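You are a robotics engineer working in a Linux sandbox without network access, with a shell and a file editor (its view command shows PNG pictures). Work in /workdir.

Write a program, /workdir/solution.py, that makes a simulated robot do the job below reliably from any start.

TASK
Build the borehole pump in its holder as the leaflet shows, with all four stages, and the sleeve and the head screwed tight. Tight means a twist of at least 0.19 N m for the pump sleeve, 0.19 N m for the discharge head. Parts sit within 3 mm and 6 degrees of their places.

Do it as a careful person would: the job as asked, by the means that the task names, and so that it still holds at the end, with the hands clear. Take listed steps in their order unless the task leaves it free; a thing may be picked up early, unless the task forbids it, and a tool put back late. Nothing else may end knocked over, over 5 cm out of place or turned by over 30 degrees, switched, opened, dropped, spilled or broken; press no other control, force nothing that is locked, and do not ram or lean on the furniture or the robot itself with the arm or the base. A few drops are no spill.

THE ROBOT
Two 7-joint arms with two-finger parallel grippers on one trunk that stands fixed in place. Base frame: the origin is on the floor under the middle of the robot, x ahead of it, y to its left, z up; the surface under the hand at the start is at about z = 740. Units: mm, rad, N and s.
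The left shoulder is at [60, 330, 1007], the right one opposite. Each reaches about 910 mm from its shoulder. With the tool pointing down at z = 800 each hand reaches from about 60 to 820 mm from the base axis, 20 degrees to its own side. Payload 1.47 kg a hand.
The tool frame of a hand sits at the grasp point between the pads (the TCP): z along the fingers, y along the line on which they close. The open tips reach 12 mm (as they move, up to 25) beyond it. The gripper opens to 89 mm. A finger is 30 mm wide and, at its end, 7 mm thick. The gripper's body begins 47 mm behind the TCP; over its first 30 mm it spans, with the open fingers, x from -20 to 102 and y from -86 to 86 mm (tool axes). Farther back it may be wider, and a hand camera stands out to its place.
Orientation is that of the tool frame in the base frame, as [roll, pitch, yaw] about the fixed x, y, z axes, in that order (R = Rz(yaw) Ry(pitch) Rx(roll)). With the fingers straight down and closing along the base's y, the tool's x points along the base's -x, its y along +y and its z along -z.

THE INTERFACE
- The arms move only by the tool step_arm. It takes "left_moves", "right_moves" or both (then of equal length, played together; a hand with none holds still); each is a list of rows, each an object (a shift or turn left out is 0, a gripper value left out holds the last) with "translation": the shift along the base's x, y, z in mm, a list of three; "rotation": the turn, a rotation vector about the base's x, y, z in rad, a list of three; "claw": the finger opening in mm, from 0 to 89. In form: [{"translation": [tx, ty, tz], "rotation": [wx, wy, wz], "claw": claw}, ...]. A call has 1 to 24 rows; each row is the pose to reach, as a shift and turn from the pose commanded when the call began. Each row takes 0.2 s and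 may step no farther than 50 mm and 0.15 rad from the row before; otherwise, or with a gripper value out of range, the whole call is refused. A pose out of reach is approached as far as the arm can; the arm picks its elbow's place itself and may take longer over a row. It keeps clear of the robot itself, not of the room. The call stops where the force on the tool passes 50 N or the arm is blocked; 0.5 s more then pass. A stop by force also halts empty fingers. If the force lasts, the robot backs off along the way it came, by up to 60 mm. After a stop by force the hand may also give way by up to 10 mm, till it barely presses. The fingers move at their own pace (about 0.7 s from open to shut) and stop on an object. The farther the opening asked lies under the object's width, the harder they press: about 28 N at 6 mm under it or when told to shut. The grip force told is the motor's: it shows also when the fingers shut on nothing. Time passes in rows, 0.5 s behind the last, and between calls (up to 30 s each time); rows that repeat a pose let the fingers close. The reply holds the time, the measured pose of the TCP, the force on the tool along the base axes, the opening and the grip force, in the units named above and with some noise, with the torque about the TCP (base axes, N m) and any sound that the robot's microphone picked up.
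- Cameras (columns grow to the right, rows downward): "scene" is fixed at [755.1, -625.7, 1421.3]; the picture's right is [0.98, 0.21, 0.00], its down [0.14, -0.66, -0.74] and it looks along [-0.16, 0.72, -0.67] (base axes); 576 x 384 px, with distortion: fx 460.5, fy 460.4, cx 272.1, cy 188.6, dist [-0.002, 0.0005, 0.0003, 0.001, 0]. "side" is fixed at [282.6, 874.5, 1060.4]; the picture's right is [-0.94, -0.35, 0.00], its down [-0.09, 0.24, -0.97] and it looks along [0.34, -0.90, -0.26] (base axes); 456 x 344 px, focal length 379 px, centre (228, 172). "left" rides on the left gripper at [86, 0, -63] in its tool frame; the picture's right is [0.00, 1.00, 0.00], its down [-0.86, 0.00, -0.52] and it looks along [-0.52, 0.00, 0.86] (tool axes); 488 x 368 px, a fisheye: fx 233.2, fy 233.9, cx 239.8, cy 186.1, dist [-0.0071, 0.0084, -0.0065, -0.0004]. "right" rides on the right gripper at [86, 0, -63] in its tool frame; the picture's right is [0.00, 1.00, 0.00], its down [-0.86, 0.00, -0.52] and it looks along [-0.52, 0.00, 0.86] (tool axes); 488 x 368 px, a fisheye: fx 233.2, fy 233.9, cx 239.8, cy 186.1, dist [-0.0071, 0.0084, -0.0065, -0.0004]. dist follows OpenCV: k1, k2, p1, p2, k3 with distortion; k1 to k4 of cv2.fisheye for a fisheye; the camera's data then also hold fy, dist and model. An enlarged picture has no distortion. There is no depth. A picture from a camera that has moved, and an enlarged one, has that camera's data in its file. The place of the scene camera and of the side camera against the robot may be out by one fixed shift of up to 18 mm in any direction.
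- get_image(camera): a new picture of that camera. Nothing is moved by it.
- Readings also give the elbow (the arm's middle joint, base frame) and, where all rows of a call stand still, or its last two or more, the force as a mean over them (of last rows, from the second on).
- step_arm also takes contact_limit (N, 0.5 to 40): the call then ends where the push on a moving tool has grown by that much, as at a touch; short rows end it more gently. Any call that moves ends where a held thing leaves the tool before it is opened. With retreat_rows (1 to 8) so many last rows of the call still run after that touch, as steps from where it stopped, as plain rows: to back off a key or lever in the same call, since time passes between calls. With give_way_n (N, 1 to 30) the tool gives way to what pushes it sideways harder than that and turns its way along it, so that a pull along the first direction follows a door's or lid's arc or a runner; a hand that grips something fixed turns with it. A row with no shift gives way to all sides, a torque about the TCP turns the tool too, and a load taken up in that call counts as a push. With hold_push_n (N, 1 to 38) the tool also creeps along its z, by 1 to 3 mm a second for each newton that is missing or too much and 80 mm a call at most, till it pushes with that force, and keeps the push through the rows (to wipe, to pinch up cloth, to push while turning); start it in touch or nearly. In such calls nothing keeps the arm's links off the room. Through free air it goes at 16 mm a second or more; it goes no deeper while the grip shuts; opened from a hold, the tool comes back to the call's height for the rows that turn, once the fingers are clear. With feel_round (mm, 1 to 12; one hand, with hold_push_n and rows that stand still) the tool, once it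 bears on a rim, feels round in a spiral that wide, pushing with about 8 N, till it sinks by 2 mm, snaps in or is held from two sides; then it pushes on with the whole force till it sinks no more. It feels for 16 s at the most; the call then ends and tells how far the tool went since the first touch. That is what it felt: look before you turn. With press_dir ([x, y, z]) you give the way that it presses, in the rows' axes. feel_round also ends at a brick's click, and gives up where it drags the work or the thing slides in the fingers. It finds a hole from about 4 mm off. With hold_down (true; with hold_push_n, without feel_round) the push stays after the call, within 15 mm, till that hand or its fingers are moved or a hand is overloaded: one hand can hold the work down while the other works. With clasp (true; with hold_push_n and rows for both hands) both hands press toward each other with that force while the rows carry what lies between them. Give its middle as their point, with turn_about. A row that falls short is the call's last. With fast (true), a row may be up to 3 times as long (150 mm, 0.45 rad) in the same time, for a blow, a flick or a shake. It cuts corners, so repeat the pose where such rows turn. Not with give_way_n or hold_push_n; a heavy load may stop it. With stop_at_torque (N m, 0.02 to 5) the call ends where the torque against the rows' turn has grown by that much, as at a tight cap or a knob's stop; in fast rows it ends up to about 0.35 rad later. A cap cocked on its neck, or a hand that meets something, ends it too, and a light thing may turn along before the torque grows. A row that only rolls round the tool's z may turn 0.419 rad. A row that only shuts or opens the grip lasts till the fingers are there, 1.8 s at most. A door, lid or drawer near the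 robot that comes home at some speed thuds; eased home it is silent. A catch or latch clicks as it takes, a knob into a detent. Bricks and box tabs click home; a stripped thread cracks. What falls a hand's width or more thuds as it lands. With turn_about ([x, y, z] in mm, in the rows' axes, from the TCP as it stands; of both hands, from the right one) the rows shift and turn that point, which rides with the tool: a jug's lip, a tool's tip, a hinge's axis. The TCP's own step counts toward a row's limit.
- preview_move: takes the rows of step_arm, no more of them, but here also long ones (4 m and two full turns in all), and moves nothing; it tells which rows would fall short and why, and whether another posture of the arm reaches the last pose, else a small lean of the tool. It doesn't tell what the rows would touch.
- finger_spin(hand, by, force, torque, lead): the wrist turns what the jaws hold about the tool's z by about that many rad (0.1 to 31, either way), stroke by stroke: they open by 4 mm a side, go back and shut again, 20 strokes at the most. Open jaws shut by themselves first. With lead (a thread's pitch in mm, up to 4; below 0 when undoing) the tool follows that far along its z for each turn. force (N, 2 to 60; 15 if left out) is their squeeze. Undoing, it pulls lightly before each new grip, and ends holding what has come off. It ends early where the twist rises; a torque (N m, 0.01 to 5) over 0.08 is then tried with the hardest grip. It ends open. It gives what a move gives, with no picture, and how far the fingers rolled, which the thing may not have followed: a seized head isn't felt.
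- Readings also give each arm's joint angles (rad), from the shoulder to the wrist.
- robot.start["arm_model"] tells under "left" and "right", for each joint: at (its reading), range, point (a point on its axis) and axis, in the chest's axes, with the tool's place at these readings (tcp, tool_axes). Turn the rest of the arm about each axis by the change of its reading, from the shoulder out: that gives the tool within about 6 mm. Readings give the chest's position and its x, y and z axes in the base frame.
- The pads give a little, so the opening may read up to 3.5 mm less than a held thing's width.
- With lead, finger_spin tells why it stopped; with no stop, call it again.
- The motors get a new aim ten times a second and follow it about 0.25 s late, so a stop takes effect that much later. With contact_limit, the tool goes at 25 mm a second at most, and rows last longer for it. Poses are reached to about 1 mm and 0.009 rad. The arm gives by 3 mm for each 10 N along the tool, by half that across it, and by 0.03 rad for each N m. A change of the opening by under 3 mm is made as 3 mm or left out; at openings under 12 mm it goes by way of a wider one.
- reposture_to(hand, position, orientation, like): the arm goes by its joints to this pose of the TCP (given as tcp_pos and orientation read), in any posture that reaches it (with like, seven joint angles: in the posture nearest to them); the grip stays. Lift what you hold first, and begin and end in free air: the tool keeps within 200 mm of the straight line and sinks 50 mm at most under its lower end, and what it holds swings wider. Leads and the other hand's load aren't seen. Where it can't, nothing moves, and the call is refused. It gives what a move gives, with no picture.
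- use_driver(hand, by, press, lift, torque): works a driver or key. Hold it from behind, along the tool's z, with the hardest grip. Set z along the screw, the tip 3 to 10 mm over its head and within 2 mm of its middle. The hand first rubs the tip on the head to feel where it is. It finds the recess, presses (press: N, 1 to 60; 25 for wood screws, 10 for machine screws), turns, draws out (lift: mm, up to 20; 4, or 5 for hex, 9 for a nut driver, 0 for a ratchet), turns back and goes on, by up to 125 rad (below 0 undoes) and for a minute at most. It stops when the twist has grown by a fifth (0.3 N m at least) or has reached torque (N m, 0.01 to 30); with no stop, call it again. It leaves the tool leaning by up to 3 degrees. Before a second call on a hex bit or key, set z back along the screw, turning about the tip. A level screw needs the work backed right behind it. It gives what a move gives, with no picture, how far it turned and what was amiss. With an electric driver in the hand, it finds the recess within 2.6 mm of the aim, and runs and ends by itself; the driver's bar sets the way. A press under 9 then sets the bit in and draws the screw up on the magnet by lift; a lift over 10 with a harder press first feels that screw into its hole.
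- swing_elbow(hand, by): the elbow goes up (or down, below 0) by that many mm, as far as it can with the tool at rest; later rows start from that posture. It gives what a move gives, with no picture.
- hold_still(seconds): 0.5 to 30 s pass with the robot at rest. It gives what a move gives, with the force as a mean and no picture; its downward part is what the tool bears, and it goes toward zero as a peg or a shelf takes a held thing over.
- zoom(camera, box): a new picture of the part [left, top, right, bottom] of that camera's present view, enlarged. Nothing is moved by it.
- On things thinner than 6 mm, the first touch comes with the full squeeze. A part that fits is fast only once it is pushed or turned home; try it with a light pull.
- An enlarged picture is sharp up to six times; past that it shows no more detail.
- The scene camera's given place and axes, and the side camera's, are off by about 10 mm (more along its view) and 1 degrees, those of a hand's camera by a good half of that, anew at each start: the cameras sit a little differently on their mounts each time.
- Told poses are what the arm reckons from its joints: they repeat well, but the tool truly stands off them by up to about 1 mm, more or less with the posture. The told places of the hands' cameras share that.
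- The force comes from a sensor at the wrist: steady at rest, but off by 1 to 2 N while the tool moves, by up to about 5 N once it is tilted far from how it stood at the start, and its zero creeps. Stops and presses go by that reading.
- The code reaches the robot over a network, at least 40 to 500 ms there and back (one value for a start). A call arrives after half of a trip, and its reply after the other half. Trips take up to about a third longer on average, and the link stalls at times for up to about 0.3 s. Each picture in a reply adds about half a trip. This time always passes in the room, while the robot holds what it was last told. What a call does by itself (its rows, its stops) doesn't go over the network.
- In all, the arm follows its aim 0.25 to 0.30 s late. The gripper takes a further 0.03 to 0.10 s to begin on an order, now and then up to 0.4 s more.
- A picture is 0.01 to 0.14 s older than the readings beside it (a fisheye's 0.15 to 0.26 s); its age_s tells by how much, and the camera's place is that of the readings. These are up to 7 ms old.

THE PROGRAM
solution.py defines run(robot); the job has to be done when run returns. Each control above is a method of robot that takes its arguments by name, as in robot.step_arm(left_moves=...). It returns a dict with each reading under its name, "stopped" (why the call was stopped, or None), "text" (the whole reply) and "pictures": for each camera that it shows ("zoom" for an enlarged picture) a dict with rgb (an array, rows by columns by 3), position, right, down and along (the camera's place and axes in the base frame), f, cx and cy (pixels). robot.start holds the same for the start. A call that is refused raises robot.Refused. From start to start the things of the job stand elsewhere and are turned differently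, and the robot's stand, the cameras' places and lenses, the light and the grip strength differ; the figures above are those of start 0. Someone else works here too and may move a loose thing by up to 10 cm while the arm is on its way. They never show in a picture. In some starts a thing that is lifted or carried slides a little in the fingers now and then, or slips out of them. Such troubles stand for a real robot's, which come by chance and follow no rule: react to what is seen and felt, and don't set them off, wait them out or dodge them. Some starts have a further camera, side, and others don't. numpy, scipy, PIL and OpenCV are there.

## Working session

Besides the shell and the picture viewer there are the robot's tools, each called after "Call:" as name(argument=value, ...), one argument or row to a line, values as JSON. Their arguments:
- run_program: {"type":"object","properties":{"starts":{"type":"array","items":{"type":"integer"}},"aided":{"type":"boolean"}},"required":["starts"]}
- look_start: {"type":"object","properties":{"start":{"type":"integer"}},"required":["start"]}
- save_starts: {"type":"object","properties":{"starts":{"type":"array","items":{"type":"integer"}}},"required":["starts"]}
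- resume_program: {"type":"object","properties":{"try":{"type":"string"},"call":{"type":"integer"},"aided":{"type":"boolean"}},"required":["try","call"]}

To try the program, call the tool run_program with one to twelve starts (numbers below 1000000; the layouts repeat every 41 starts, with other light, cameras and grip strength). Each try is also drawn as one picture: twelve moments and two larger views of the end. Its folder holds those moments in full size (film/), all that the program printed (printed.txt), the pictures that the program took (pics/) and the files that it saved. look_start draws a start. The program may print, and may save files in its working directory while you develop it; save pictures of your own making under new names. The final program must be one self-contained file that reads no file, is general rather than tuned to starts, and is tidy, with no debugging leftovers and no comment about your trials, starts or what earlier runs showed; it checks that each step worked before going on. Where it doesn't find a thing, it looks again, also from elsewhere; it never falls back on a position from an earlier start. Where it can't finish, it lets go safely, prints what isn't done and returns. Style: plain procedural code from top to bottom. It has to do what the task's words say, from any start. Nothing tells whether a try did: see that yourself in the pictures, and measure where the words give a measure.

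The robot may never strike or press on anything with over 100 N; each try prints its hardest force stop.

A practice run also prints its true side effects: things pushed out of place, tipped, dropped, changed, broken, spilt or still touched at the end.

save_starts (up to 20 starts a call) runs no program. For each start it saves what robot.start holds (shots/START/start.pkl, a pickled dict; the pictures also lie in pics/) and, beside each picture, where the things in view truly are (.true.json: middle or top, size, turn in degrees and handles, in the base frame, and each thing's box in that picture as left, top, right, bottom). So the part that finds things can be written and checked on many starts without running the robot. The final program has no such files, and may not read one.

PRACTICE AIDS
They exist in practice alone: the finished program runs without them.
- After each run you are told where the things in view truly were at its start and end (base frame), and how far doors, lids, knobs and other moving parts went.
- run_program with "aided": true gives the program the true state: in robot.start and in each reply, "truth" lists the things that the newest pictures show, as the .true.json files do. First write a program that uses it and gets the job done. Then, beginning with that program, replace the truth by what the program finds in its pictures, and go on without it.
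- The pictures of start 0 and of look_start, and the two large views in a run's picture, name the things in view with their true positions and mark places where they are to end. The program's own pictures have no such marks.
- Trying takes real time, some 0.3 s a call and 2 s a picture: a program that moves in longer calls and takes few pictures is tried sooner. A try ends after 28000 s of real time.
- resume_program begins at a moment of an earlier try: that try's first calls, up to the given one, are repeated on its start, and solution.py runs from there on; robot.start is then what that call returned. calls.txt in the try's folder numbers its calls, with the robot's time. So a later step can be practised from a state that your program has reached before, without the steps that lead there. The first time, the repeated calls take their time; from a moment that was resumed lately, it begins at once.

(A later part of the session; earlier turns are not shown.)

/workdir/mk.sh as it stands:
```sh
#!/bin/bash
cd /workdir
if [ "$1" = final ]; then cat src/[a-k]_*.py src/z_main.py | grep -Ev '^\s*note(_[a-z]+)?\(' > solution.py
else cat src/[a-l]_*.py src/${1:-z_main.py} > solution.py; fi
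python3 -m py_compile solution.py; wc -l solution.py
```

```bash
cd /workdir; cat runs/066_start100012/notes.txt | cut -c1-200; cut -c1-150 runs/066_start100012/trace.txt | head -50
```

```text
1278 YAWS head [('bod', 821, 0.0), ('imp', 843, 0.0), ('imp', 823, 0.0), ('imp', 863, 0.0), ('imp', 803, 0.0)]
1278 seated head -2.0 0.59 0.59 0.39
1336 spin head 14.0 None [ 0.41 -0.34 -0.9 ]
1395 spin head 14.0 None [-0.09 -0.44 -1.7 ]
1445 spin head 14.0 None [ 0.51  0.06 -2.7 ]
1496 spin head 14.0 None [ 0.31 -0.34 -3.8 ]
1498 grip head 56.2 [-0.1  0.   0. ] 0.62
1502 TROUBLE the head does not come tight
1502 put head 0.13 [ 390. -330.  740.]
1526 missing 0 ['head']
1526 stray head 392.0 -336.0 0.68
1544 pose head 0.78 [ 391.79 -335.64  760.76] 0.2
1544 plan (0.2500591450988696, 'right')
1567 locate head 0.74 0.73 [ 0.11 -0.03  0.  ]
1574 grip head 57.6 [ 0.41 -0.03 -0.2 ] 0.09
1585 held head [-0.76  0.11  0.    0.  ] [ 0.72 -0.15 -1.43  0.01] [0.75 0.77]
1585 TRUTH head [ 1.76 -0.73  0.1 ] tilt 0 0.13 yaw -4.5
1585 axis poppet [-0.14  0.87] 0.92 [-0.15  0.98]
1590 lower head True 0.5 [-0.38 -0.39  0.5 ] [0.0, -0.2, -4.1]
1597 YAWS head [('bod', 821, -1.0), ('imp', 843, -1.0), ('imp', 823, -2.0), ('imp', 863, -2.0), ('imp', 803, -1.0)]
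1597 seated head 2.0 0.69 0.69 0.47
1656 spin head 14.0 None [ 0.51 -0.34 -4.1 ]
1690 spin head 4.59 the twist at the wrist rose to the torque asked for [ 0.81 -0.84 -5.8 ]
1694 YAWS head [('bod', 821, 0.0), ('imp', 843, 1.0), ('imp', 823, 0.0), ('imp', 863, 0.0), ('imp', 803, 1.0)]
1694 seated head 2.0 0.7 0.7 0.33
616 1276.6 step r [570.5, -19.2, 1052.6] [-3.14, 0.002, 0.515] 69.5 [0.5, 0.4, -0.7] [0.503, 0.45, 0.065, 1.196, -0.026, 1.497, 0.047] ["right joints 
617 1278.1 hold r [570.5, -19.2, 1052.6] [-3.14, 0.002, 0.515] 69.5 [0.5, 0.3, -0.8] [0.503, 0.45, 0.063, 1.196, -0.026, 1.497, 0.047] []
619 1280.8 repo r [569.8, -19.3, 997.4] [-3.14, -0.002, 0.548] 69.5 [0.3, 0.3, -0.9] [0.538, 0.428, 0.012, 1.388, -0.003, 1.325, 0.002] []
620 1282.1 step r [569.8, -19.2, 991.5] [-3.14, -0.002, 0.548] 67.0 [0.0, 0.2, -0.5] [0.538, 0.429, 0.012, 1.403, -0.003, 1.307, 0.002] ["right joints
621 1285.3 step r [568.7, -18.9, 946.0] [3.138, 0.003, 0.546] 67.0 [0.1, 0.5, -0.9] [0.538, 0.45, 0.014, 1.501, -0.01, 1.196, 0.009] ["right joints al
622 1336.4 fing r [569.9, -19.6, 945.5] [3.127, -0.002, -0.871] 71.3 [0.1, 0.6, -0.7] [0.588, 0.461, -0.052, 1.485, 0.021, 1.21, 1.405] ['fingers roll
623 1395.2 fing r [569.4, -19.7, 944.7] [3.141, 0.012, 0.845] 70.9 [0.2, 0.9, -0.8] [0.353, 0.469, 0.251, 1.489, -0.124, 1.211, -0.222] ['fingers roll
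624 1445.7 fing r [570.0, -19.2, 943.7] [3.13, 0.016, -0.585] 70.9 [0.2, 0.5, -0.9] [0.508, 0.466, 0.045, 1.482, -0.012, 1.213, 1.138] ['fingers rolle
625 1496.6 fing r [569.8, -19.6, 942.6] [3.133, 0.002, -2.012] 70.9 [0.4, 0.8, -1.1] [0.674, 0.457, -0.166, 1.504, 0.087, 1.19, 2.505] ['fingers rolle
626 1498.6 step r [569.7, -19.6, 942.6] [3.131, 0.002, -2.012] 56.2 [0.3, 0.7, -0.9] [0.674, 0.457, -0.166, 1.504, 0.087, 1.19, 2.505] ["right joints 
627 1502.3 step r [569.8, -19.9, 1001.9] [3.131, 0.0, -2.012] 56.2 [0.1, 0.3, -4.6] [0.67, 0.436, -0.169, 1.367, 0.082, 1.349, 2.512] ["right joints a
628 1504.7 step r [569.7, -20.0, 1008.3] [3.131, 0.0, -2.012] 56.2 [-0.1, 0.6, -4.8] [0.668, 0.436, -0.169, 1.349, 0.08, 1.367, 2.512] ["right joints 
629 1507.3 repo r [390.2, -330.5, 1007.2] [3.135, 0.003, -1.228] 56.2 [0.1, 0.6, -4.7] [-0.014, -0.496, 0.01, 2.389, 0.007, 1.257, 1.222] []
630 1509.5 step r [389.6, -329.6, 829.1] [3.129, 0.002, -1.228] 56.2 [0.5, 0.9, -4.6] [-0.024, -0.213, 0.028, 2.712, 0.005, 0.654, 1.225] ["right join
631 1512.8 step r [390.2, -329.7, 780.1] [3.129, 0.001, -1.227] 56.2 [0.4, 0.6, -4.6] [-0.028, -0.049, 0.03, 2.74, -0.002, 0.464, 1.23] ["right joints
632 1514.4 step r [390.5, -329.8, 780.4] [3.13, 0.002, -1.229] 67.0 [0.4, 0.5, -0.9] [-0.028, -0.051, 0.03, 2.738, 0.0, 0.464, 1.23] ["right joints al
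633 1516.1 step r [390.6, -329.1, 860.3] [3.13, 0.002, -1.229] 67.0 [0.8, 0.8, -1.1] [-0.026, -0.295, 0.031, 2.676, 0.009, 0.773, 1.225] ["right joint
634 1521.2 step r [391.2, -329.4, 999.0] [3.13, 0.0, -1.229] 67.0 [0.5, 0.5, -1.3] [-0.035, -0.487, 0.031, 2.405, 0.012, 1.234, 1.218] ["right joints 
635 1523.8 repo r [326.7, -329.9, 1024.4] [3.14, -0.301, 0.007] 67.0 [0.7, 0.7, -1.1] [0.003, -1.049, -0.002, 2.731, -0.002, 1.161, -0.005] []
636 1525.1 step r [326.8, -329.8, 1024.4] [3.141, -0.298, -0.005] 88.9 [0.7, 0.9, -1.0] [0.0, -1.047, 0.002, 2.73, 0.0, 1.161, 0.005] ["right joints a
637 1526.5 hold r [326.8, -329.8, 1024.4] [3.142, -0.299, -0.003] 88.9 [0.7, 1.0, -0.9] [0.0, -1.047, 0.002, 2.73, 0.0, 1.161, 0.005] []
639 1530.9 repo r [431.5, -264.4, 990.3] [-3.14, 0.002, 1.48] 88.9 [0.5, 0.5, -0.8] [0.185, -0.325, -0.009, 2.3, -0.003, 1.168, -1.302] []
640 1532.5 step r [430.6, -265.0, 931.5] [-3.142, -0.003, 1.489] 88.9 [0.8, 0.6, -1.0] [0.187, -0.271, -0.014, 2.428, -0.002, 0.984, -1.314] ["right j
641 1533.9 hold r [430.7, -265.0, 931.7] [-3.142, -0.003, 1.489] 88.9 [0.8, 0.6, -1.0] [0.187, -0.271, -0.014, 2.428, -0.002, 0.984, -1.314] []
643 1536.5 step r [430.4, -264.7, 991.2] [-3.142, -0.003, 1.489] 88.9 [0.7, 0.7, -1.1] [0.188, -0.332, -0.014, 2.306, -0.002, 1.166, -1.312] ["right j
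644 1541.1 repo r [388.9, -417.2, 990.7] [-3.14, 0.0, -2.018] 88.9 [0.7, 0.8, -1.4] [-0.29, -0.459, 0.026, 2.41, 0.012, 1.189, 1.747] []
645 1542.7 step r [389.8, -417.2, 931.6] [3.142, 0.0, -2.016] 88.9 [0.9, 0.6, -1.1] [-0.291, -0.4, 0.031, 2.538, 0.014, 1.002, 1.745] ["right joints a
646 1544.0 hold r [389.7, -417.2, 931.4] [-3.14, 0.0, -2.016] 88.9 [1.0, 0.5, -1.2] [-0.291, -0.4, 0.031, 2.539, 0.014, 1.002, 1.745] []
648 1559.5 step r [389.9, -417.1, 991.2] [-3.14, 0.0, -2.016] 88.9 [0.9, 0.6, -1.4] [-0.295, -0.457, 0.031, 2.407, 0.016, 1.189, 1.745] ["right joints
649 1564.5 repo r [392.3, -335.2, 990.7] [3.141, 0.005, 1.568] 88.9 [0.9, 0.7, -1.4] [0.014, -0.487, -0.023, 2.431, -0.017, 1.197, -1.567] []
650 1566.4 step r [391.0, -336.1, 852.0] [-3.14, -0.004, 1.574] 70.9 [0.5, 0.4, -1.1] [0.026, -0.279, -0.047, 2.693, -0.014, 0.73, -1.583] ["right joi
651 1567.8 hold r [391.1, -336.1, 852.2] [3.142, -0.004, 1.574] 70.9 [0.5, 0.4, -1.2] [0.026, -0.281, -0.047, 2.693, -0.014, 0.73, -1.583] []
653 1569.8 step r [392.2, -335.2, 817.8] [-3.14, -0.004, 1.574] 70.9 [0.6, 0.8, -0.6] [0.031, -0.176, -0.051, 2.723, -0.009, 0.597, -1.587] ["right jo
654 1572.9 step r [392.3, -335.7, 772.1] [3.141, 0.0, 1.569] 70.9 [0.7, 1.1, -1.2] [0.033, -0.019, -0.052, 2.744, 0.0, 0.417, -1.587] ["right joints a
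655 1574.5 step r [392.3, -335.7, 772.2] [-3.14, 0.0, 1.569] 57.6 [0.7, 1.2, -1.3] [0.033, -0.019, -0.051, 2.744, 0.0, 0.419, -1.587] ["right joints a
656 1576.0 step r [391.4, -336.1, 832.4] [-3.14, 0.0, 1.567] 57.6 [0.9, 0.9, -4.5] [0.03, -0.223, -0.051, 2.712, -0.017, 0.653, -1.573] ["right joints
657 1578.3 step r [391.4, -335.9, 1010.7] [-3.14, 0.002, 1.567] 57.6 [0.6, 0.5, -4.8] [0.007, -0.499, -0.021, 2.382, -0.01, 1.258, -1.574] ["right joi
658 1582.0 repo r [509.1, -55.2, 1011.2] [-3.142, -0.001, 0.522] 57.6 [0.7, 0.5, -4.7] [0.529, 0.166, 0.023, 1.712, -0.003, 1.262, 0.03] []
659 1583.8 step r [508.9, -56.3, 971.1] [3.142, 0.002, 0.513] 57.6 [0.5, 0.6, -4.5] [0.525, 0.185, 0.024, 1.801, -0.005, 1.157, 0.038] ["right joints 
660 1585.2 hold r [508.9, -56.1, 971.3] [3.142, 0.002, 0.513] 57.6 [0.5, 0.6, -4.4] [0.525, 0.185, 0.024, 1.799, -0.005, 1.159, 0.038] []
662 1587.6 step r [570.4, -19.0, 970.6] [-3.141, 0.003, 0.522] 57.6 [1.0, 0.9, -5.1] [0.525, 0.442, 0.028, 1.443, -0.012, 1.26, 0.031] ["right joints 
663 1590.0 step r [569.9, -19.6, 946.7] [-3.14, 0.0, 0.522] 57.6 [0.0, -0.2, -4.1] [0.524, 0.447, 0.03, 1.504, -0.012, 1.19, 0.033] ["right joints all
664 1591.6 step r [569.8, -19.6, 946.8] [-3.14, -0.001, 0.522] 68.4 [0.8, 0.6, -1.1] [0.524, 0.447, 0.03, 1.504, -0.012, 1.189, 0.033] ["right joints 
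665 1593.9 step r [570.3, -19.6, 1006.2] [-3.14, 0.0, 0.522] 68.4 [0.8, 0.7, -0.9] [0.52, 0.431, 0.033, 1.358, -0.014, 1.353, 0.033] ["right joints al
666 1595.5 step r [569.4, -20.2, 1052.8] [-3.14, -0.001, 0.522] 68.4 [0.7, 0.5, -1.0] [0.52, 0.44, 0.037, 1.211, -0.014, 1.491, 0.033] ["right joints 
667 1597.0 hold r [569.4, -20.3, 1052.9] [-3.14, -0.001, 0.522] 68.4 [0.7, 0.5, -1.0] [0.52, 0.44, 0.037, 1.211, -0.014, 1.491, 0.033] []
669 1599.5 repo r [569.3, -18.9, 998.2] [-3.14, -0.002, 0.546] 68.4 [1.0, 0.4, -0.9] [0.515, 0.428, 0.044, 1.386, -0.017, 1.326, 0.012] []
670 1600.9 step r [569.6, -19.8, 991.0] [-3.14, -0.002, 0.544] 68.4 [0.7, 0.6, -1.0] [0.513, 0.429, 0.044, 1.405, -0.017, 1.307, 0.012] ["right joints
671 1603.8 step r [569.9, -19.5, 945.7] [-3.14, -0.002, 0.555] 68.4 [0.9, 0.6, -0.9] [0.51, 0.449, 0.045, 1.506, -0.019, 1.187, 0.005] ["right joints 
672 1656.1 fing r [570.0, -19.6, 942.3] [3.138, 0.0, -0.892] 72.4 [0.1, 0.5, -1.2] [0.586, 0.454, -0.051, 1.506, 0.023, 1.185, 1.424] ['fingers rolled
```

```bash
cd /workdir; ./mk.sh final; cat src/d_cam.py src/e_see.py src/f_find.py
```

```text
1589 solution.py


# ---------------------------------------------------------------- pictures

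def corrected(view, error):
    """The view with its camera shifted and turned by a mounting error."""
    return dict(view, eye=view['told_eye'] + view['told_axes'] @ error[:3],
                axes=view['told_axes'] @ turn(error[3:6]))


def project(view, points):
    """The pixels at which points show in a view."""
    local = (points - view['eye']) @ view['axes']
    return local[..., :2] * (view['f'] / np.maximum(local[..., 2:], 1.0)) + view['centre']


def look(hand, target, radius):
    """An enlarged picture of a ball round the target from the hand's camera, once the arm is at rest."""
    call('hold_still', seconds=0.5)
    tcp, rot = pose(hand)
    lens = S.lens[hand]
    camera = corrected({'told_eye': tcp + rot @ CAMERA_PLACE, 'told_axes': rot @ CAMERA_AXES},
                       S.mount[hand])
    local = (target - camera['eye']) @ camera['axes']
    off = max(np.hypot(*local[:2]), 1e-6)
    middle = local[:2] / off * np.arctan2(off, local[2]) * lens['f'] + [lens['cx'], lens['cy']]
    half = min(lens['f'] * np.arctan(radius / np.linalg.norm(local)), 170)
    middle = np.clip(middle, half, np.array(lens['rgb'].shape[1::-1]) - half)
    frame = [int(v) for v in (*(middle - half), *(middle + half))]
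    return prepared(call('zoom', camera=hand, box=frame)['pictures']['zoom'], S.mount[hand])


def edge_field(rgb):
    """Edges as complex numbers: the size tells how clear they are, the angle is their doubled way."""
    level = np.log(rgb + 25)
    across, down = cv2.Sobel(level, -1, 1, 0) / 8, cv2.Sobel(level, -1, 0, 1) / 8
    power = (across ** 2 + down ** 2).sum(2) + 0.03 ** 2
    return ((down ** 2 - across ** 2).sum(2) - 2j * (across * down).sum(2)) / power


def prepared(picture, error):
    """A view: the camera, the smoothed picture, its edges and the colour of the table in it."""
    rgb = cv2.GaussianBlur(np.asarray(picture['rgb'], np.float32), (0, 0), 0.9)
    u, _, vt = np.linalg.svd(np.transpose([picture['right'], picture['down'], picture['along']]))
    return corrected({'told_eye': np.array(picture['position']), 'told_axes': u @ vt,
                      'f': picture['f'], 'centre': np.array([picture['cx'], picture['cy']]),
                      'rgb': rgb, 'edges': edge_field(rgb), 'free': np.ones(rgb.shape[:2], np.float32),
                      'grey': np.median(rgb[::4, ::4], (0, 1))}, error)


def viewpoint(target, rot, slant, distance):
    """Where the tool stands for its camera to see the target, slant away from the tool's axis."""
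    return target - rot @ (CAMERA_PLACE + distance * np.array([-np.sin(slant), 0, np.cos(slant)]))


# ---------------------------------------------------------------- outlines

def corners(kind):
    return np.array([corner[:2] for corner in SECTION[kind]], float)


def outline(kind, eye, spacing=3.0):
    """Points and tangents of the edges that a part shows to an eye, in the part's own axes."""
    section = corners(kind)
    sides = np.roll(section, -1, 0) - section
    normals = sides[:, ::-1] * [1, -1]
    far, toward = np.hypot(*eye[:2]), np.arctan2(eye[1], eye[0])
    rows = []
    for i, (r, z) in enumerate(section):
        angles = np.linspace(-np.pi, np.pi, int(2 * np.pi * r / spacing), endpoint=False)
        facing = [n[0] * (far * np.cos(angles) - r) + n[1] * (eye[2] - z) > 0
                  for n in (normals[i - 1], normals[i])]
        convex = normals[i - 1] @ sides[i] < 0
        shown = facing[0] | facing[1] if len(SECTION[kind][i]) > 2 else (facing[0] != facing[1]) & convex
        rows += [(r, z, a, 0, 0, 1) for a in angles[shown]]
        if normals[i, 0] > 0:
            grazing = (r - normals[i, 1] / normals[i, 0] * (eye[2] - z)) / max(far, 1e-6)
            length = np.linalg.norm(sides[i])
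            count = int(length * far / np.linalg.norm(eye) / spacing + 0.5) * (abs(grazing) < 1)
            rows += [(*(section[i] + sides[i] * (k + 0.5) / count), sign * np.arccos(grazing),
                      *(sides[i] / length), 0) for k in range(count) for sign in (1, -1)]
    r, z, angle, outward, upward, round_ = np.transpose(rows)
    cos, sin = np.cos(angle + toward), np.sin(angle + toward)
    points = np.stack([r * cos, r * sin, z], 1)
    tangents = np.stack([outward * cos - round_ * sin, outward * sin + round_ * cos, upward], 1)
    solid = cv2.fillPoly(np.zeros((640, 160), np.uint8), [np.int32(section * 4)], 1)
    solid = cv2.erode(solid, np.ones((3, 3), np.uint8))
    rays = (eye - points) / np.linalg.norm(eye - points, axis=1, keepdims=True)
    probes = points[:, None] + rays[:, None] * np.geomspace(1.5, 140, 60)[:, None]
    hidden = sample(solid, np.stack([np.hypot(probes[..., 0], probes[..., 1]), probes[..., 2]], -1) * 4)
    return points[~hidden.any(1)], tangents[~hidden.any(1)]


def sample(image, pixels):
    """Nearest pixel values, zero outside the image."""
    u, v = np.rint(pixels[..., 0]).astype(int), np.rint(pixels[..., 1]).astype(int)
    inside = (u >= 0) & (u < image.shape[1]) & (v >= 0) & (v < image.shape[0])
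    values = image[v * inside, u * inside]
    values[~inside] = 0
    return values


def edge_match(view, points, tangents):
    """How well the picture's edges follow these points (last but one axis): 0 to 1."""
    pixels = project(view, points)
    along = (project(view, points + 0.2 * tangents) - pixels) @ [1, 1j]
    doubled = along ** 2 / (np.abs(along) ** 2 + 1e-9)
    return (sample(view['edges'], pixels) * doubled.conj()).real.mean(-1)


def softened(view, blur):
    """The view with its edges blurred, so that a rough guess matches too."""
    real, imaginary = (cv2.GaussianBlur(part(view['edges']), (0, 0), blur) for part in (np.real, np.imag))
    return dict(view, edges=real + 1j * imaginary)


def edge_pixels(view, points, tangents, reach):
    """The picture's nearest strong edge across each point: pixels, normals and weights."""
    pixels = project(view, points)
    along = project(view, points + 0.2 * tangents) - pixels
    along /= np.linalg.norm(along, axis=1, keepdims=True) + 1e-9
    across = along[:, ::-1] * [1, -1]
    scale = view['f'] / np.median((points - view['eye']) @ view['axes'][:, 2])
    reach = max(reach * scale, 1.0)
    steps = np.arange(-np.ceil(2 * reach) - 1, np.ceil(2 * reach) + 1.1, 0.5)
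    strips = [np.float32(pixels[:, None] + steps[:, None] * across[:, None] + side * along[:, None])
              for side in (-1.5, 0, 1.5)]
    colour = np.mean([cv2.remap(view['rgb'], strip, None, cv2.INTER_LINEAR,
                                borderMode=cv2.BORDER_REPLICATE) for strip in strips], 0)
    slope = np.linalg.norm(colour[:, 2:] - colour[:, :-2], axis=2)
    before, at, after = slope[:, :-2], slope[:, 1:-1], slope[:, 2:]
    rank = np.sqrt(at) * (at >= before) * (at >= after) * np.exp(-0.5 * (steps[2:-2] / reach) ** 2)
    best = (np.arange(len(points)), rank.argmax(1))
    bend = np.minimum(before[best] - 2 * at[best] + after[best], -1e-6)
    offset = steps[2:-2][best[1]] + np.clip(0.25 * (before[best] - after[best]) / bend, -0.5, 0.5)
    inside = sample(np.ones(view['rgb'].shape[:2]), pixels)
    weight = np.minimum(at[best] / (0.06 * colour.mean((1, 2)) + 1), 1) * inside * (rank.max(1) > 0)
    return pixels + offset[:, None] * across, across, weight / scale


def refine(sights, start, steps, reaches=(1.5, 0.8, 0.5)):
    """Fits numbers to edges. sights(numbers) gives a (view, points, tangents) for each picture."""
    numbers, steps = np.array(start, float), np.array(steps, float)
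    for reach in reaches:
        found = [edge_pixels(*sight, reach) for sight in sights(numbers)]

        def misses(change):
            return np.concatenate(
                [((project(view, points) - pixels) * across).sum(1) * weight
                 for (view, points, _), (pixels, across, weight) in zip(sights(numbers + change * steps), found)]
                + [0.05 * change])
        numbers = numbers + steps * least_squares(misses, np.zeros(len(steps)), loss='cauchy',
                                                  f_scale=reach / 2).x
    return numbers


# ---------------------------------------------------------------- finding things

def thing(kind, place, rot=np.eye(3)):
    """Something on the table: the middle of its foot and its axes."""
    return SimpleNamespace(kind=kind, place=np.array(place, float), rot=rot)


def chart(views, height, measure):
    """A measure of the pictures, laid flat on the plane at this height: the mean over the views."""
    total, count = 0, 1e-3
    cells = np.float32([[150, 300], [150, 400], [250, 300], [250, 400]])
    for view in views:
        pixels = project(view, np.c_[CHART_CORNER + cells * CELL, [height] * 4])
        warp = cv2.getPerspectiveTransform(np.float32(pixels), cells)
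        flat = cv2.warpPerspective(view['rgb'] / np.float32(view['grey'] / 128), warp, CHART_SIZE,
                                   borderMode=cv2.BORDER_REPLICATE)
        seen = cv2.warpPerspective(view['free'], warp, CHART_SIZE)
        total, count = total + measure(flat) * seen, count + seen
    return total / count


def peaks(field, pattern, reach, yaws, count):
    """The best places (x, y, yaw, score) of a pattern, given in its own axes, on a chart."""
    span = np.arange(-reach, reach + 1, CELL)
    scores = []
    for yaw in yaws:
        kernel = pattern((span + 1j * span[:, None]) * np.exp(-1j * yaw))
        if np.iscomplexobj(field):
            kernel = kernel * np.exp(2j * yaw)
        scores.append(sum(cv2.filter2D(np.float32(part(field)), -1, np.float32(part(kernel)))
                          for part in (np.real, np.imag)[:1 + np.iscomplexobj(field)]))
    best = np.max(scores, 0)
    rows, columns = np.nonzero(best == cv2.dilate(best, np.ones((9, 9))))
    order = np.argsort(-best[rows, columns])[:count]
    return [(*(CHART_CORNER + [column * CELL, row * CELL]), yaws[np.argmax([s[row, column] for s in scores])],
             best[row, column]) for row, column in zip(rows[order], columns[order])]


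def box(local, half_x, half_y):
    return (np.abs(local.real) < half_x) & (np.abs(local.imag) < half_y)


def contrast(inside, around):
    """A pattern that sets the mean inside against the mean round it."""
    around = around & ~inside
    return inside / inside.sum() - around / around.sum()


def find_leaflet(views):
    """The middle of the leaflet's lower edge and its axes."""
    light = chart(views, TABLE + 5, lambda rgb: np.clip(np.log(rgb.mean(2) / 128 + 1e-3), -0.2, 0.3))
    x, y, yaw, _ = peaks(light, lambda at: contrast(box(at - 6, 6, 210), box(at, 12, 230)), 240,
                         np.arange(-0.5, 0.51, 0.025), 1)[0]
    return thing('leaflet', [x, y, TABLE], turn([0, 0, yaw]))


def find_holder(views):
    """The holder, found by its blue plate; None if the views show none."""
    blue = chart(views, TABLE + 8, lambda rgb: np.clip(np.log((rgb[..., 2] + 9) / (rgb[..., 0] + 9)), 0, 0.3))

    def plate(at):
        return contrast(box(at, 45, 70) & ~(box(at, 32, 39) & ~box(at, 22, 29)), box(at, 53, 78))
    x, y, yaw, score = peaks(blue, plate, 100, np.arange(-1.6, 1.6, 0.05), 1)[0]
    return thing('holder', [x, y, TABLE], turn([0, 0, yaw])) if score > 0.06 else None


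def holder_edges(eye):
    """The far edges of the holder's plate and frame, in its own axes."""
    points, tangents = [], []
    for half, height in (((45.05, 69.9), 6.65), ((31.7, 38.7), 14.9)):
        for axis, sign in ((0, 1), (0, -1), (1, 1), (1, -1)):
            if sign * eye[axis] < half[axis] - 4:
                along = np.eye(3)[1 - axis]
                middle = sign * half[axis] * np.eye(3)[axis] + height * UP
                points += [middle + along * half[1 - axis] * share for share in np.linspace(-0.9, 0.9, 20)]
                tangents += [along] * 20
    return np.array(points), np.array(tangents)


def shifts(reach, step):
    """A square grid of level shifts."""
    span = np.arange(-reach, reach + step / 2, step)
    return np.array([(x, y, 0.0) for x in span for y in span])


def finger_edges(tcp, tool):
    """Edges of the fingers, 50 mm open, in the base frame."""
    lines = np.array([[(-12, 25.35, 21.55), (12, 25.35, 21.55)], [(15, 32.6, 20), (15, 32.6, 12)],
                      [(15, 28, 20.95), (15, 31, 20.95)]])
    lines = np.vstack([lines, lines * [1, -1, 1]]) @ tool.T
    ways = np.tile(lines[:, 1] - lines[:, 0], (60, 1))
    points = tcp + np.tile(lines[:, 0], (60, 1)) + np.linspace(0, 1, len(ways))[:, None] * ways
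    return points, ways / np.linalg.norm(ways, axis=1, keepdims=True)


def fit_mount(views, holder, close_view, close_edges):
    """The camera's mounting error and the holder's pose that fit views of the holder and the fingers."""
    edges = [holder_edges((view['eye'] - holder.place) @ holder.rot) for view in views]

    def sights(numbers):
        rot = turn([0, 0, numbers[8]]) @ holder.rot
        place = holder.place + [*numbers[6:8], 0]
        return [(corrected(view, numbers), points @ rot.T + place, tangents @ rot.T)
                for view, (points, tangents) in zip(views, edges)] + [(corrected(close_view, numbers), *close_edges)]
    steps, seen = np.array([4, 4, 8, 0.01, 0.01, 0.01, 10, 10, 0.05]), []
    near = np.vstack([shifts(14, 0.5) + depth * UP for depth in range(-20, 21, 2)]) @ close_view['axes'].T
    for (view, points, tangents), offsets in zip(sights(np.zeros(9)), [shifts(24, 1)] * len(views) + [near]):
        few = slice(None, None, 7 if offsets is near else 1)
        best = edge_match(softened(view, 2), points[few] + offsets[:, None], tangents[few]).argmax()
        seen.append(project(view, points + offsets[best]))
    rough = least_squares(lambda change: np.concatenate(
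        [(project(view, points) - pixels).ravel() for (view, points, _), pixels in zip(sights(change * steps), seen)]
        + [10 * change]), np.zeros(9), loss='soft_l1', f_scale=3).x
    numbers = refine(sights, rough * steps, steps, (2, 1.2, 0.8, 0.5))
    placed = thing('holder', holder.place + [*numbers[6:8], 0], turn([0, 0, numbers[8]]) @ holder.rot)
    return numbers[:6], placed, [edge_match(*sight) for sight in sights(numbers)]


def ring(radius, height):
    angles = np.linspace(0, 2 * np.pi, 24, endpoint=False)
    return np.c_[radius * np.cos(angles), radius * np.sin(angles), [height] * 24]


def edges_of(part, view):
    """The outline that a part shows in a view, in the base frame."""
    eye = (view['eye'] - part.place) @ part.rot
    points, tangents = holder_edges(eye) if part.kind == 'holder' else outline(part.kind, eye)
    return points @ part.rot.T + part.place, tangents @ part.rot.T


def wall(sleeve, view):
    """Lines of points along the side of the sleeve that faces the camera."""
    eye = (view['eye'] - sleeve.place) @ sleeve.rot
    angles = np.arctan2(eye[1], eye[0]) + np.linspace(-1.15, 1.15, 24)
    lines = np.array([[29 * heading(angle) + z * UP for z in range(12, 125, 2)] for angle in angles])
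    return sleeve.place + lines @ sleeve.rot.T


def likeness(part, view, reach):
    """How like the part the picture is near its place (None: out of view), and the best shift."""
    points, tangents = edges_of(part, view)
    if sample(view['free'], project(view, points)).mean() < (0.7 if part.kind == 'sleeve' else 0.9):
        return None
    offsets = shifts(reach, 1.0)
    matches = edge_match(view, points + offsets[:, None], tangents)
    score, place = matches.max(), part.place + offsets[matches.argmax()]
    if part.kind == 'sleeve':
        sheen = edge_match(view, wall(part, view) + place - part.place, part.rot[:, 2]).mean()
        score += 0.5 * sheen - 0.2 - 0.1 * upright(part)
    elif upright(part):
        top, around = (np.median(sample(view['rgb'], project(view, place + ring(*at))), 0) + 5
                       for at in (LOOKS[part.kind][0], (corners(part.kind)[:, 0].max() + 14, 0)))
        red, green, blue = np.log(top / (view['grey'] + 5))
        inner = sample(view['rgb'], project(view, place + np.vstack([ring(6, 12), ring(10, 12)])))
        looks = [red - green, blue - green, np.log(top[1] / around[1]), np.log(inner[:, 1] + 10).std()]
        score -= np.abs(looks - np.clip(looks, *np.transpose(LOOKS[part.kind][1:]))) @ [2, 2, 0.5, 2]
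    return score, offsets[matches.argmax()]


def leaning(yaw, tilt):
    """The axes of a part whose own axis is tilted toward yaw."""
    return turn([0, 0, yaw]) @ turn([0, tilt, 0])


def upright(part):
    return part.rot[2, 2] > 0.99


def resting(kind, middle, rot):
    """A part on the table, with these axes and its middle over a point."""
    place = np.array([*middle[:2], 0]) - middle_of(thing(kind, [0, 0, 0], rot))
    place[2] = TABLE + (corners(kind) @ [np.hypot(*rot[:2, 2]), -rot[2, 2]]).max()
    return thing(kind, place, rot)


def candidates(views, kind):
    """Poses worth a closer test: standing where a rim shows, and for the sleeve lying as well."""
    parts = []
    for radius, height in RIMS[kind]:
        found = peaks(chart(views, TABLE + height, edge_field),
                      lambda at: -np.exp(-((np.abs(at) - radius) / 2) ** 2 + 2j * np.angle(at)), 34, [0],
                      3 if kind == 'sleeve' else 20)
        parts += [thing(kind, [x, y, TABLE]) for x, y, _, _ in found]
    if kind == 'sleeve':
        found = peaks(chart(views, TABLE + 45, edge_field),
                      lambda at: contrast(box(at, 68, 26), box(at, 80, 26)) + box(at, 68, 26) / 1770,
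                      100, np.arange(-1.6, 1.6, 0.05), 3)
        parts += [resting(kind, (x, y), leaning(yaw + change, np.pi / 2))
                  for x, y, yaw, _ in found for change in (-0.06, 0, 0.06)]
    return parts


def gap(part, points):
    """How far points are from the part's outer hull."""
    local = (points - part.place) @ part.rot
    if part.kind == 'leaflet':
        return np.maximum(local @ [-np.cos(0.45), 0, np.sin(0.45)], np.abs(local[..., 1]) - 212) - 5
    if part.kind == 'holder':
        plate, frame, bolt = ((0, 0, 0), (45, 70, 8)), ((0, 0, 0), (32, 39, 16)), ((33, 58, 0), (6, 6, 13))
        return np.min([np.linalg.norm(np.maximum(np.abs(np.abs(local) - middle) - half, 0), axis=-1)
                       for middle, half in (plate, frame, bolt)], 0)
    far, section = np.hypot(local[..., 0], local[..., 1]), corners(part.kind)
    blocks = [(section[section[:, 1] >= top, 0].max(), top) for top in set(section[:, 1])]
    return np.min([np.hypot(np.maximum(far - radius, 0), local[..., 2] - np.clip(local[..., 2], 0, top))
                   for radius, top in blocks], 0)


def middle_of(part):
    return part.place + part.rot[:, 2] * {'sleeve': 68, 'body': 25, 'head': 20}.get(part.kind, 11)


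def skin(part, margin=0):
    """Points round a part or the leaflet, in the base frame."""
    if part.kind == 'leaflet':
        points = np.array([(x, y, z) for x, z in ((0, 5), (142, 266)) for y in (-210, 210)])
    else:
        points = np.vstack([ring(radius + margin, height)[::2] for radius, height in corners(part.kind)])
    return part.place + points @ part.rot.T


def without(view, things):
    """The view with these things blanked out."""
    free = view['free'].copy()
    for points in [skin(other, 5) for other in things]:
        if ((points - view['eye']) @ view['axes'][:, 2]).min() > 10:
            cv2.fillConvexPoly(free, cv2.convexHull(np.int32(project(view, points))), 0)
    return dict(view, free=free)


def find_parts(views, wanted, least=0.3):
    """The parts that the views show as they are laid out, of each kind as many as are wanted at the most."""
    views = [without(view, [S.leaflet]) for view in views]
    rated, parts = [], []
    for kind in set(wanted):
        for part in candidates(views, kind):
            if gap(S.holder, middle_of(part) * [1, 1, 0] + TABLE * UP) == 0:
                continue
            near = [view for view in views if sample(view['free'], project(view, middle_of(part)[None]))[0]]
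            results = [likeness(part, view, {'sleeve': 10, 'body': 6}.get(kind, 3)) for view in near]
            results = [result for result in results if result]
            if results:
                scores = [score for score, _ in results]
                part.place = part.place + results[np.argmax(scores)][1]
                part.score = (max(scores) + np.mean(scores)) / 2
                rated.append(part)
    for part in sorted(rated, key=lambda part: 0.2 * (part.kind == 'bush') - part.score):
        apart = all(gap(other, middle_of(part)) > 4 and gap(part, middle_of(other)) > 4 for other in parts)
        if part.score > least and apart and sum(p.kind == part.kind for p in parts) < wanted.count(part.kind):
            parts.append(part)
    return parts


def strays(views, kind):
    """Places where the views show something of this kind's colour that no known thing accounts for."""
    views = [without(view, [S.leaflet] + S.stack + S.parts) for view in views]
    if kind == 'sleeve':
        found = find_parts(views, [kind] * 2, 0.2)
        note('stray sleeve', [(middle_of(part), part.score) for part in found])
        return [middle_of(part) for part in found]
    red, blue, light = LOOKS[kind][1:4]

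    def measure(rgb):
        level = np.log(rgb + 5)
        tint = np.dstack([level[..., 0] - level[..., 1], level[..., 2] - level[..., 1], level[..., 1] - np.log(133)])
        off = np.abs(tint - np.clip(tint, *np.transpose([red, blue, light]))) @ [10, 10, 2]
        return np.abs(edge_field(rgb)) * cv2.dilate(np.exp(-off ** 2), np.ones((3, 3)))
    radius = corners(kind)[:, 0].max() + 4
    field = chart(views, TABLE + 15, measure)
    found = peaks(field, lambda at: contrast(np.abs(at) < radius, np.abs(at) < 2 * radius), 66, [0], 12)
    found = [(score / (1 + 2 * (gap(S.holder, np.array([x, y, TABLE])) < 5)), x, y) for x, y, _, score in found]
    places = []
    for score, x, y in sorted(found, reverse=True):
        if score > 0.05 and all(np.hypot(x - place[0], y - place[1]) > 40 for place in places):
            places.append(np.array([x, y, TABLE + 15]))
            note('stray', kind, x, y, score)
    return places


def settle(part, views):
    """Fits a part's place and axis to the views. Returns how many edge points bear it out, and their share."""
    skew = np.cross(views[0]['axes'][:, 2], views[-1]['axes'][:, 2])
    for reaches in ((3, 2), (1.2, 0.7)):
        middle, edges = middle_of(part), [edges_of(part, view) for view in views]

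        def moved(numbers):
            rot = turn(part.rot[:, :2] @ numbers[3:5])
            return rot, middle - rot @ middle + numbers[:3]

        def sights(numbers):
            rot, shift = moved(numbers)
            return [(dict(view, eye=view['eye'] + sign * numbers[5] * skew), points @ rot.T + shift, tangents @ rot.T)
                    for view, (points, tangents), sign in zip(views, edges, (1, -1))]
        numbers = refine(sights, np.zeros(6), [2, 2, 1, 0.1, 0.1, 1], reaches)
        views, (rot, shift) = [sight[0] for sight in sights(numbers)], moved(numbers)
        part.place, part.rot = rot @ part.place + shift, rot @ part.rot
    matches = [(len(points), edge_match(view, points, tangents))
               for view in views for points, tangents in [edges_of(part, view)]]
    return sum(count * (match - 0.3) for count, match in matches), np.mean([match for _, match in matches])


def best_offset(part, views, offsets):
    """How many edge points bear the part out at the best of these offsets, and that offset."""
    scores = sum(len(points) * (edge_match(view, points[::2] + offsets[:, None], tangents[::2]) - 0.1)
                 for view in views for points, tangents in [edges_of(part, view)])
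    return scores.max(), offsets[scores.argmax()]


def fit_pose(kind, middle, views, lift):
    """A part near a point, however it lies, as views from two sides show it; None if they show none."""
    tilts = {'body': (0, 1.45, 1.57, 1.69), 'sleeve': (0, np.pi / 2)}.get(kind, np.linspace(0, np.pi, 13))
    size = np.hypot(*corners(kind).max(0) * [1, 0.6])
    soft = [softened(view, 1.2 * view['f'] / np.linalg.norm(middle - view['eye'])) for view in views]
    across, slides = np.vstack([view['axes'].T[:2] for view in views] + [0.2 * UP]), shifts(24, 2)
    tries = []
    for tilt in tilts:
        for yaw in np.linspace(0, 2 * np.pi, 1 + int(size * np.sin(tilt)), endpoint=False):
            part = resting(kind, middle, leaning(yaw, tilt))
            part.place[2] += lift
            scores, offsets = zip(*[best_offset(part, [view], slides @ view['axes'].T) for view in soft])
            found = [offset @ view['axes'][:, :2] for view, offset in zip(views, offsets)]
            score, offset = sum(scores), np.linalg.lstsq(across, np.append(found, 0), rcond=None)[0]
            if lift + offset[2] < -6:  # nothing lies sunk in the table
                score, offset = best_offset(part, soft, slides)
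            part.place = part.place + offset
            tries.append((score, tilt, part))
    best = {tilt: part for _, tilt, part in sorted(tries, key=lambda option: option[0])}
    part = max(best.values(), key=lambda part: settle(part, views)[0])
    share, part = max([(settle(twin, views)[1], twin) for twin in (part, reversed_(part))], key=lambda fit: fit[0])
    note('pose', kind, share, middle_of(part), np.degrees(np.arccos(part.rot[2, 2])))
    if kind in ('screen', 'spider') and part.rot[2, 2] < 0:
        part = reversed_(part)
    if abs(part.rot[2, 2]) > 0.99:
        middle, part.rot = middle_of(part), leaning(0, np.pi * (part.rot[2, 2] < 0))
        part.place = part.place + middle - middle_of(part)
    on_table = resting(kind, middle_of(part), part.rot)
    if share > 0.42 and part.place[2] > on_table.place[2] - 10:
        return on_table if part.place[2] < on_table.place[2] + 5 else part
    return None


def reversed_(part):
    """The same thing, its top taken for its foot."""
    return thing(part.kind, part.place + part.rot[:, 2] * corners(part.kind)[:, 1].max(), part.rot * [1, -1, -1])
```

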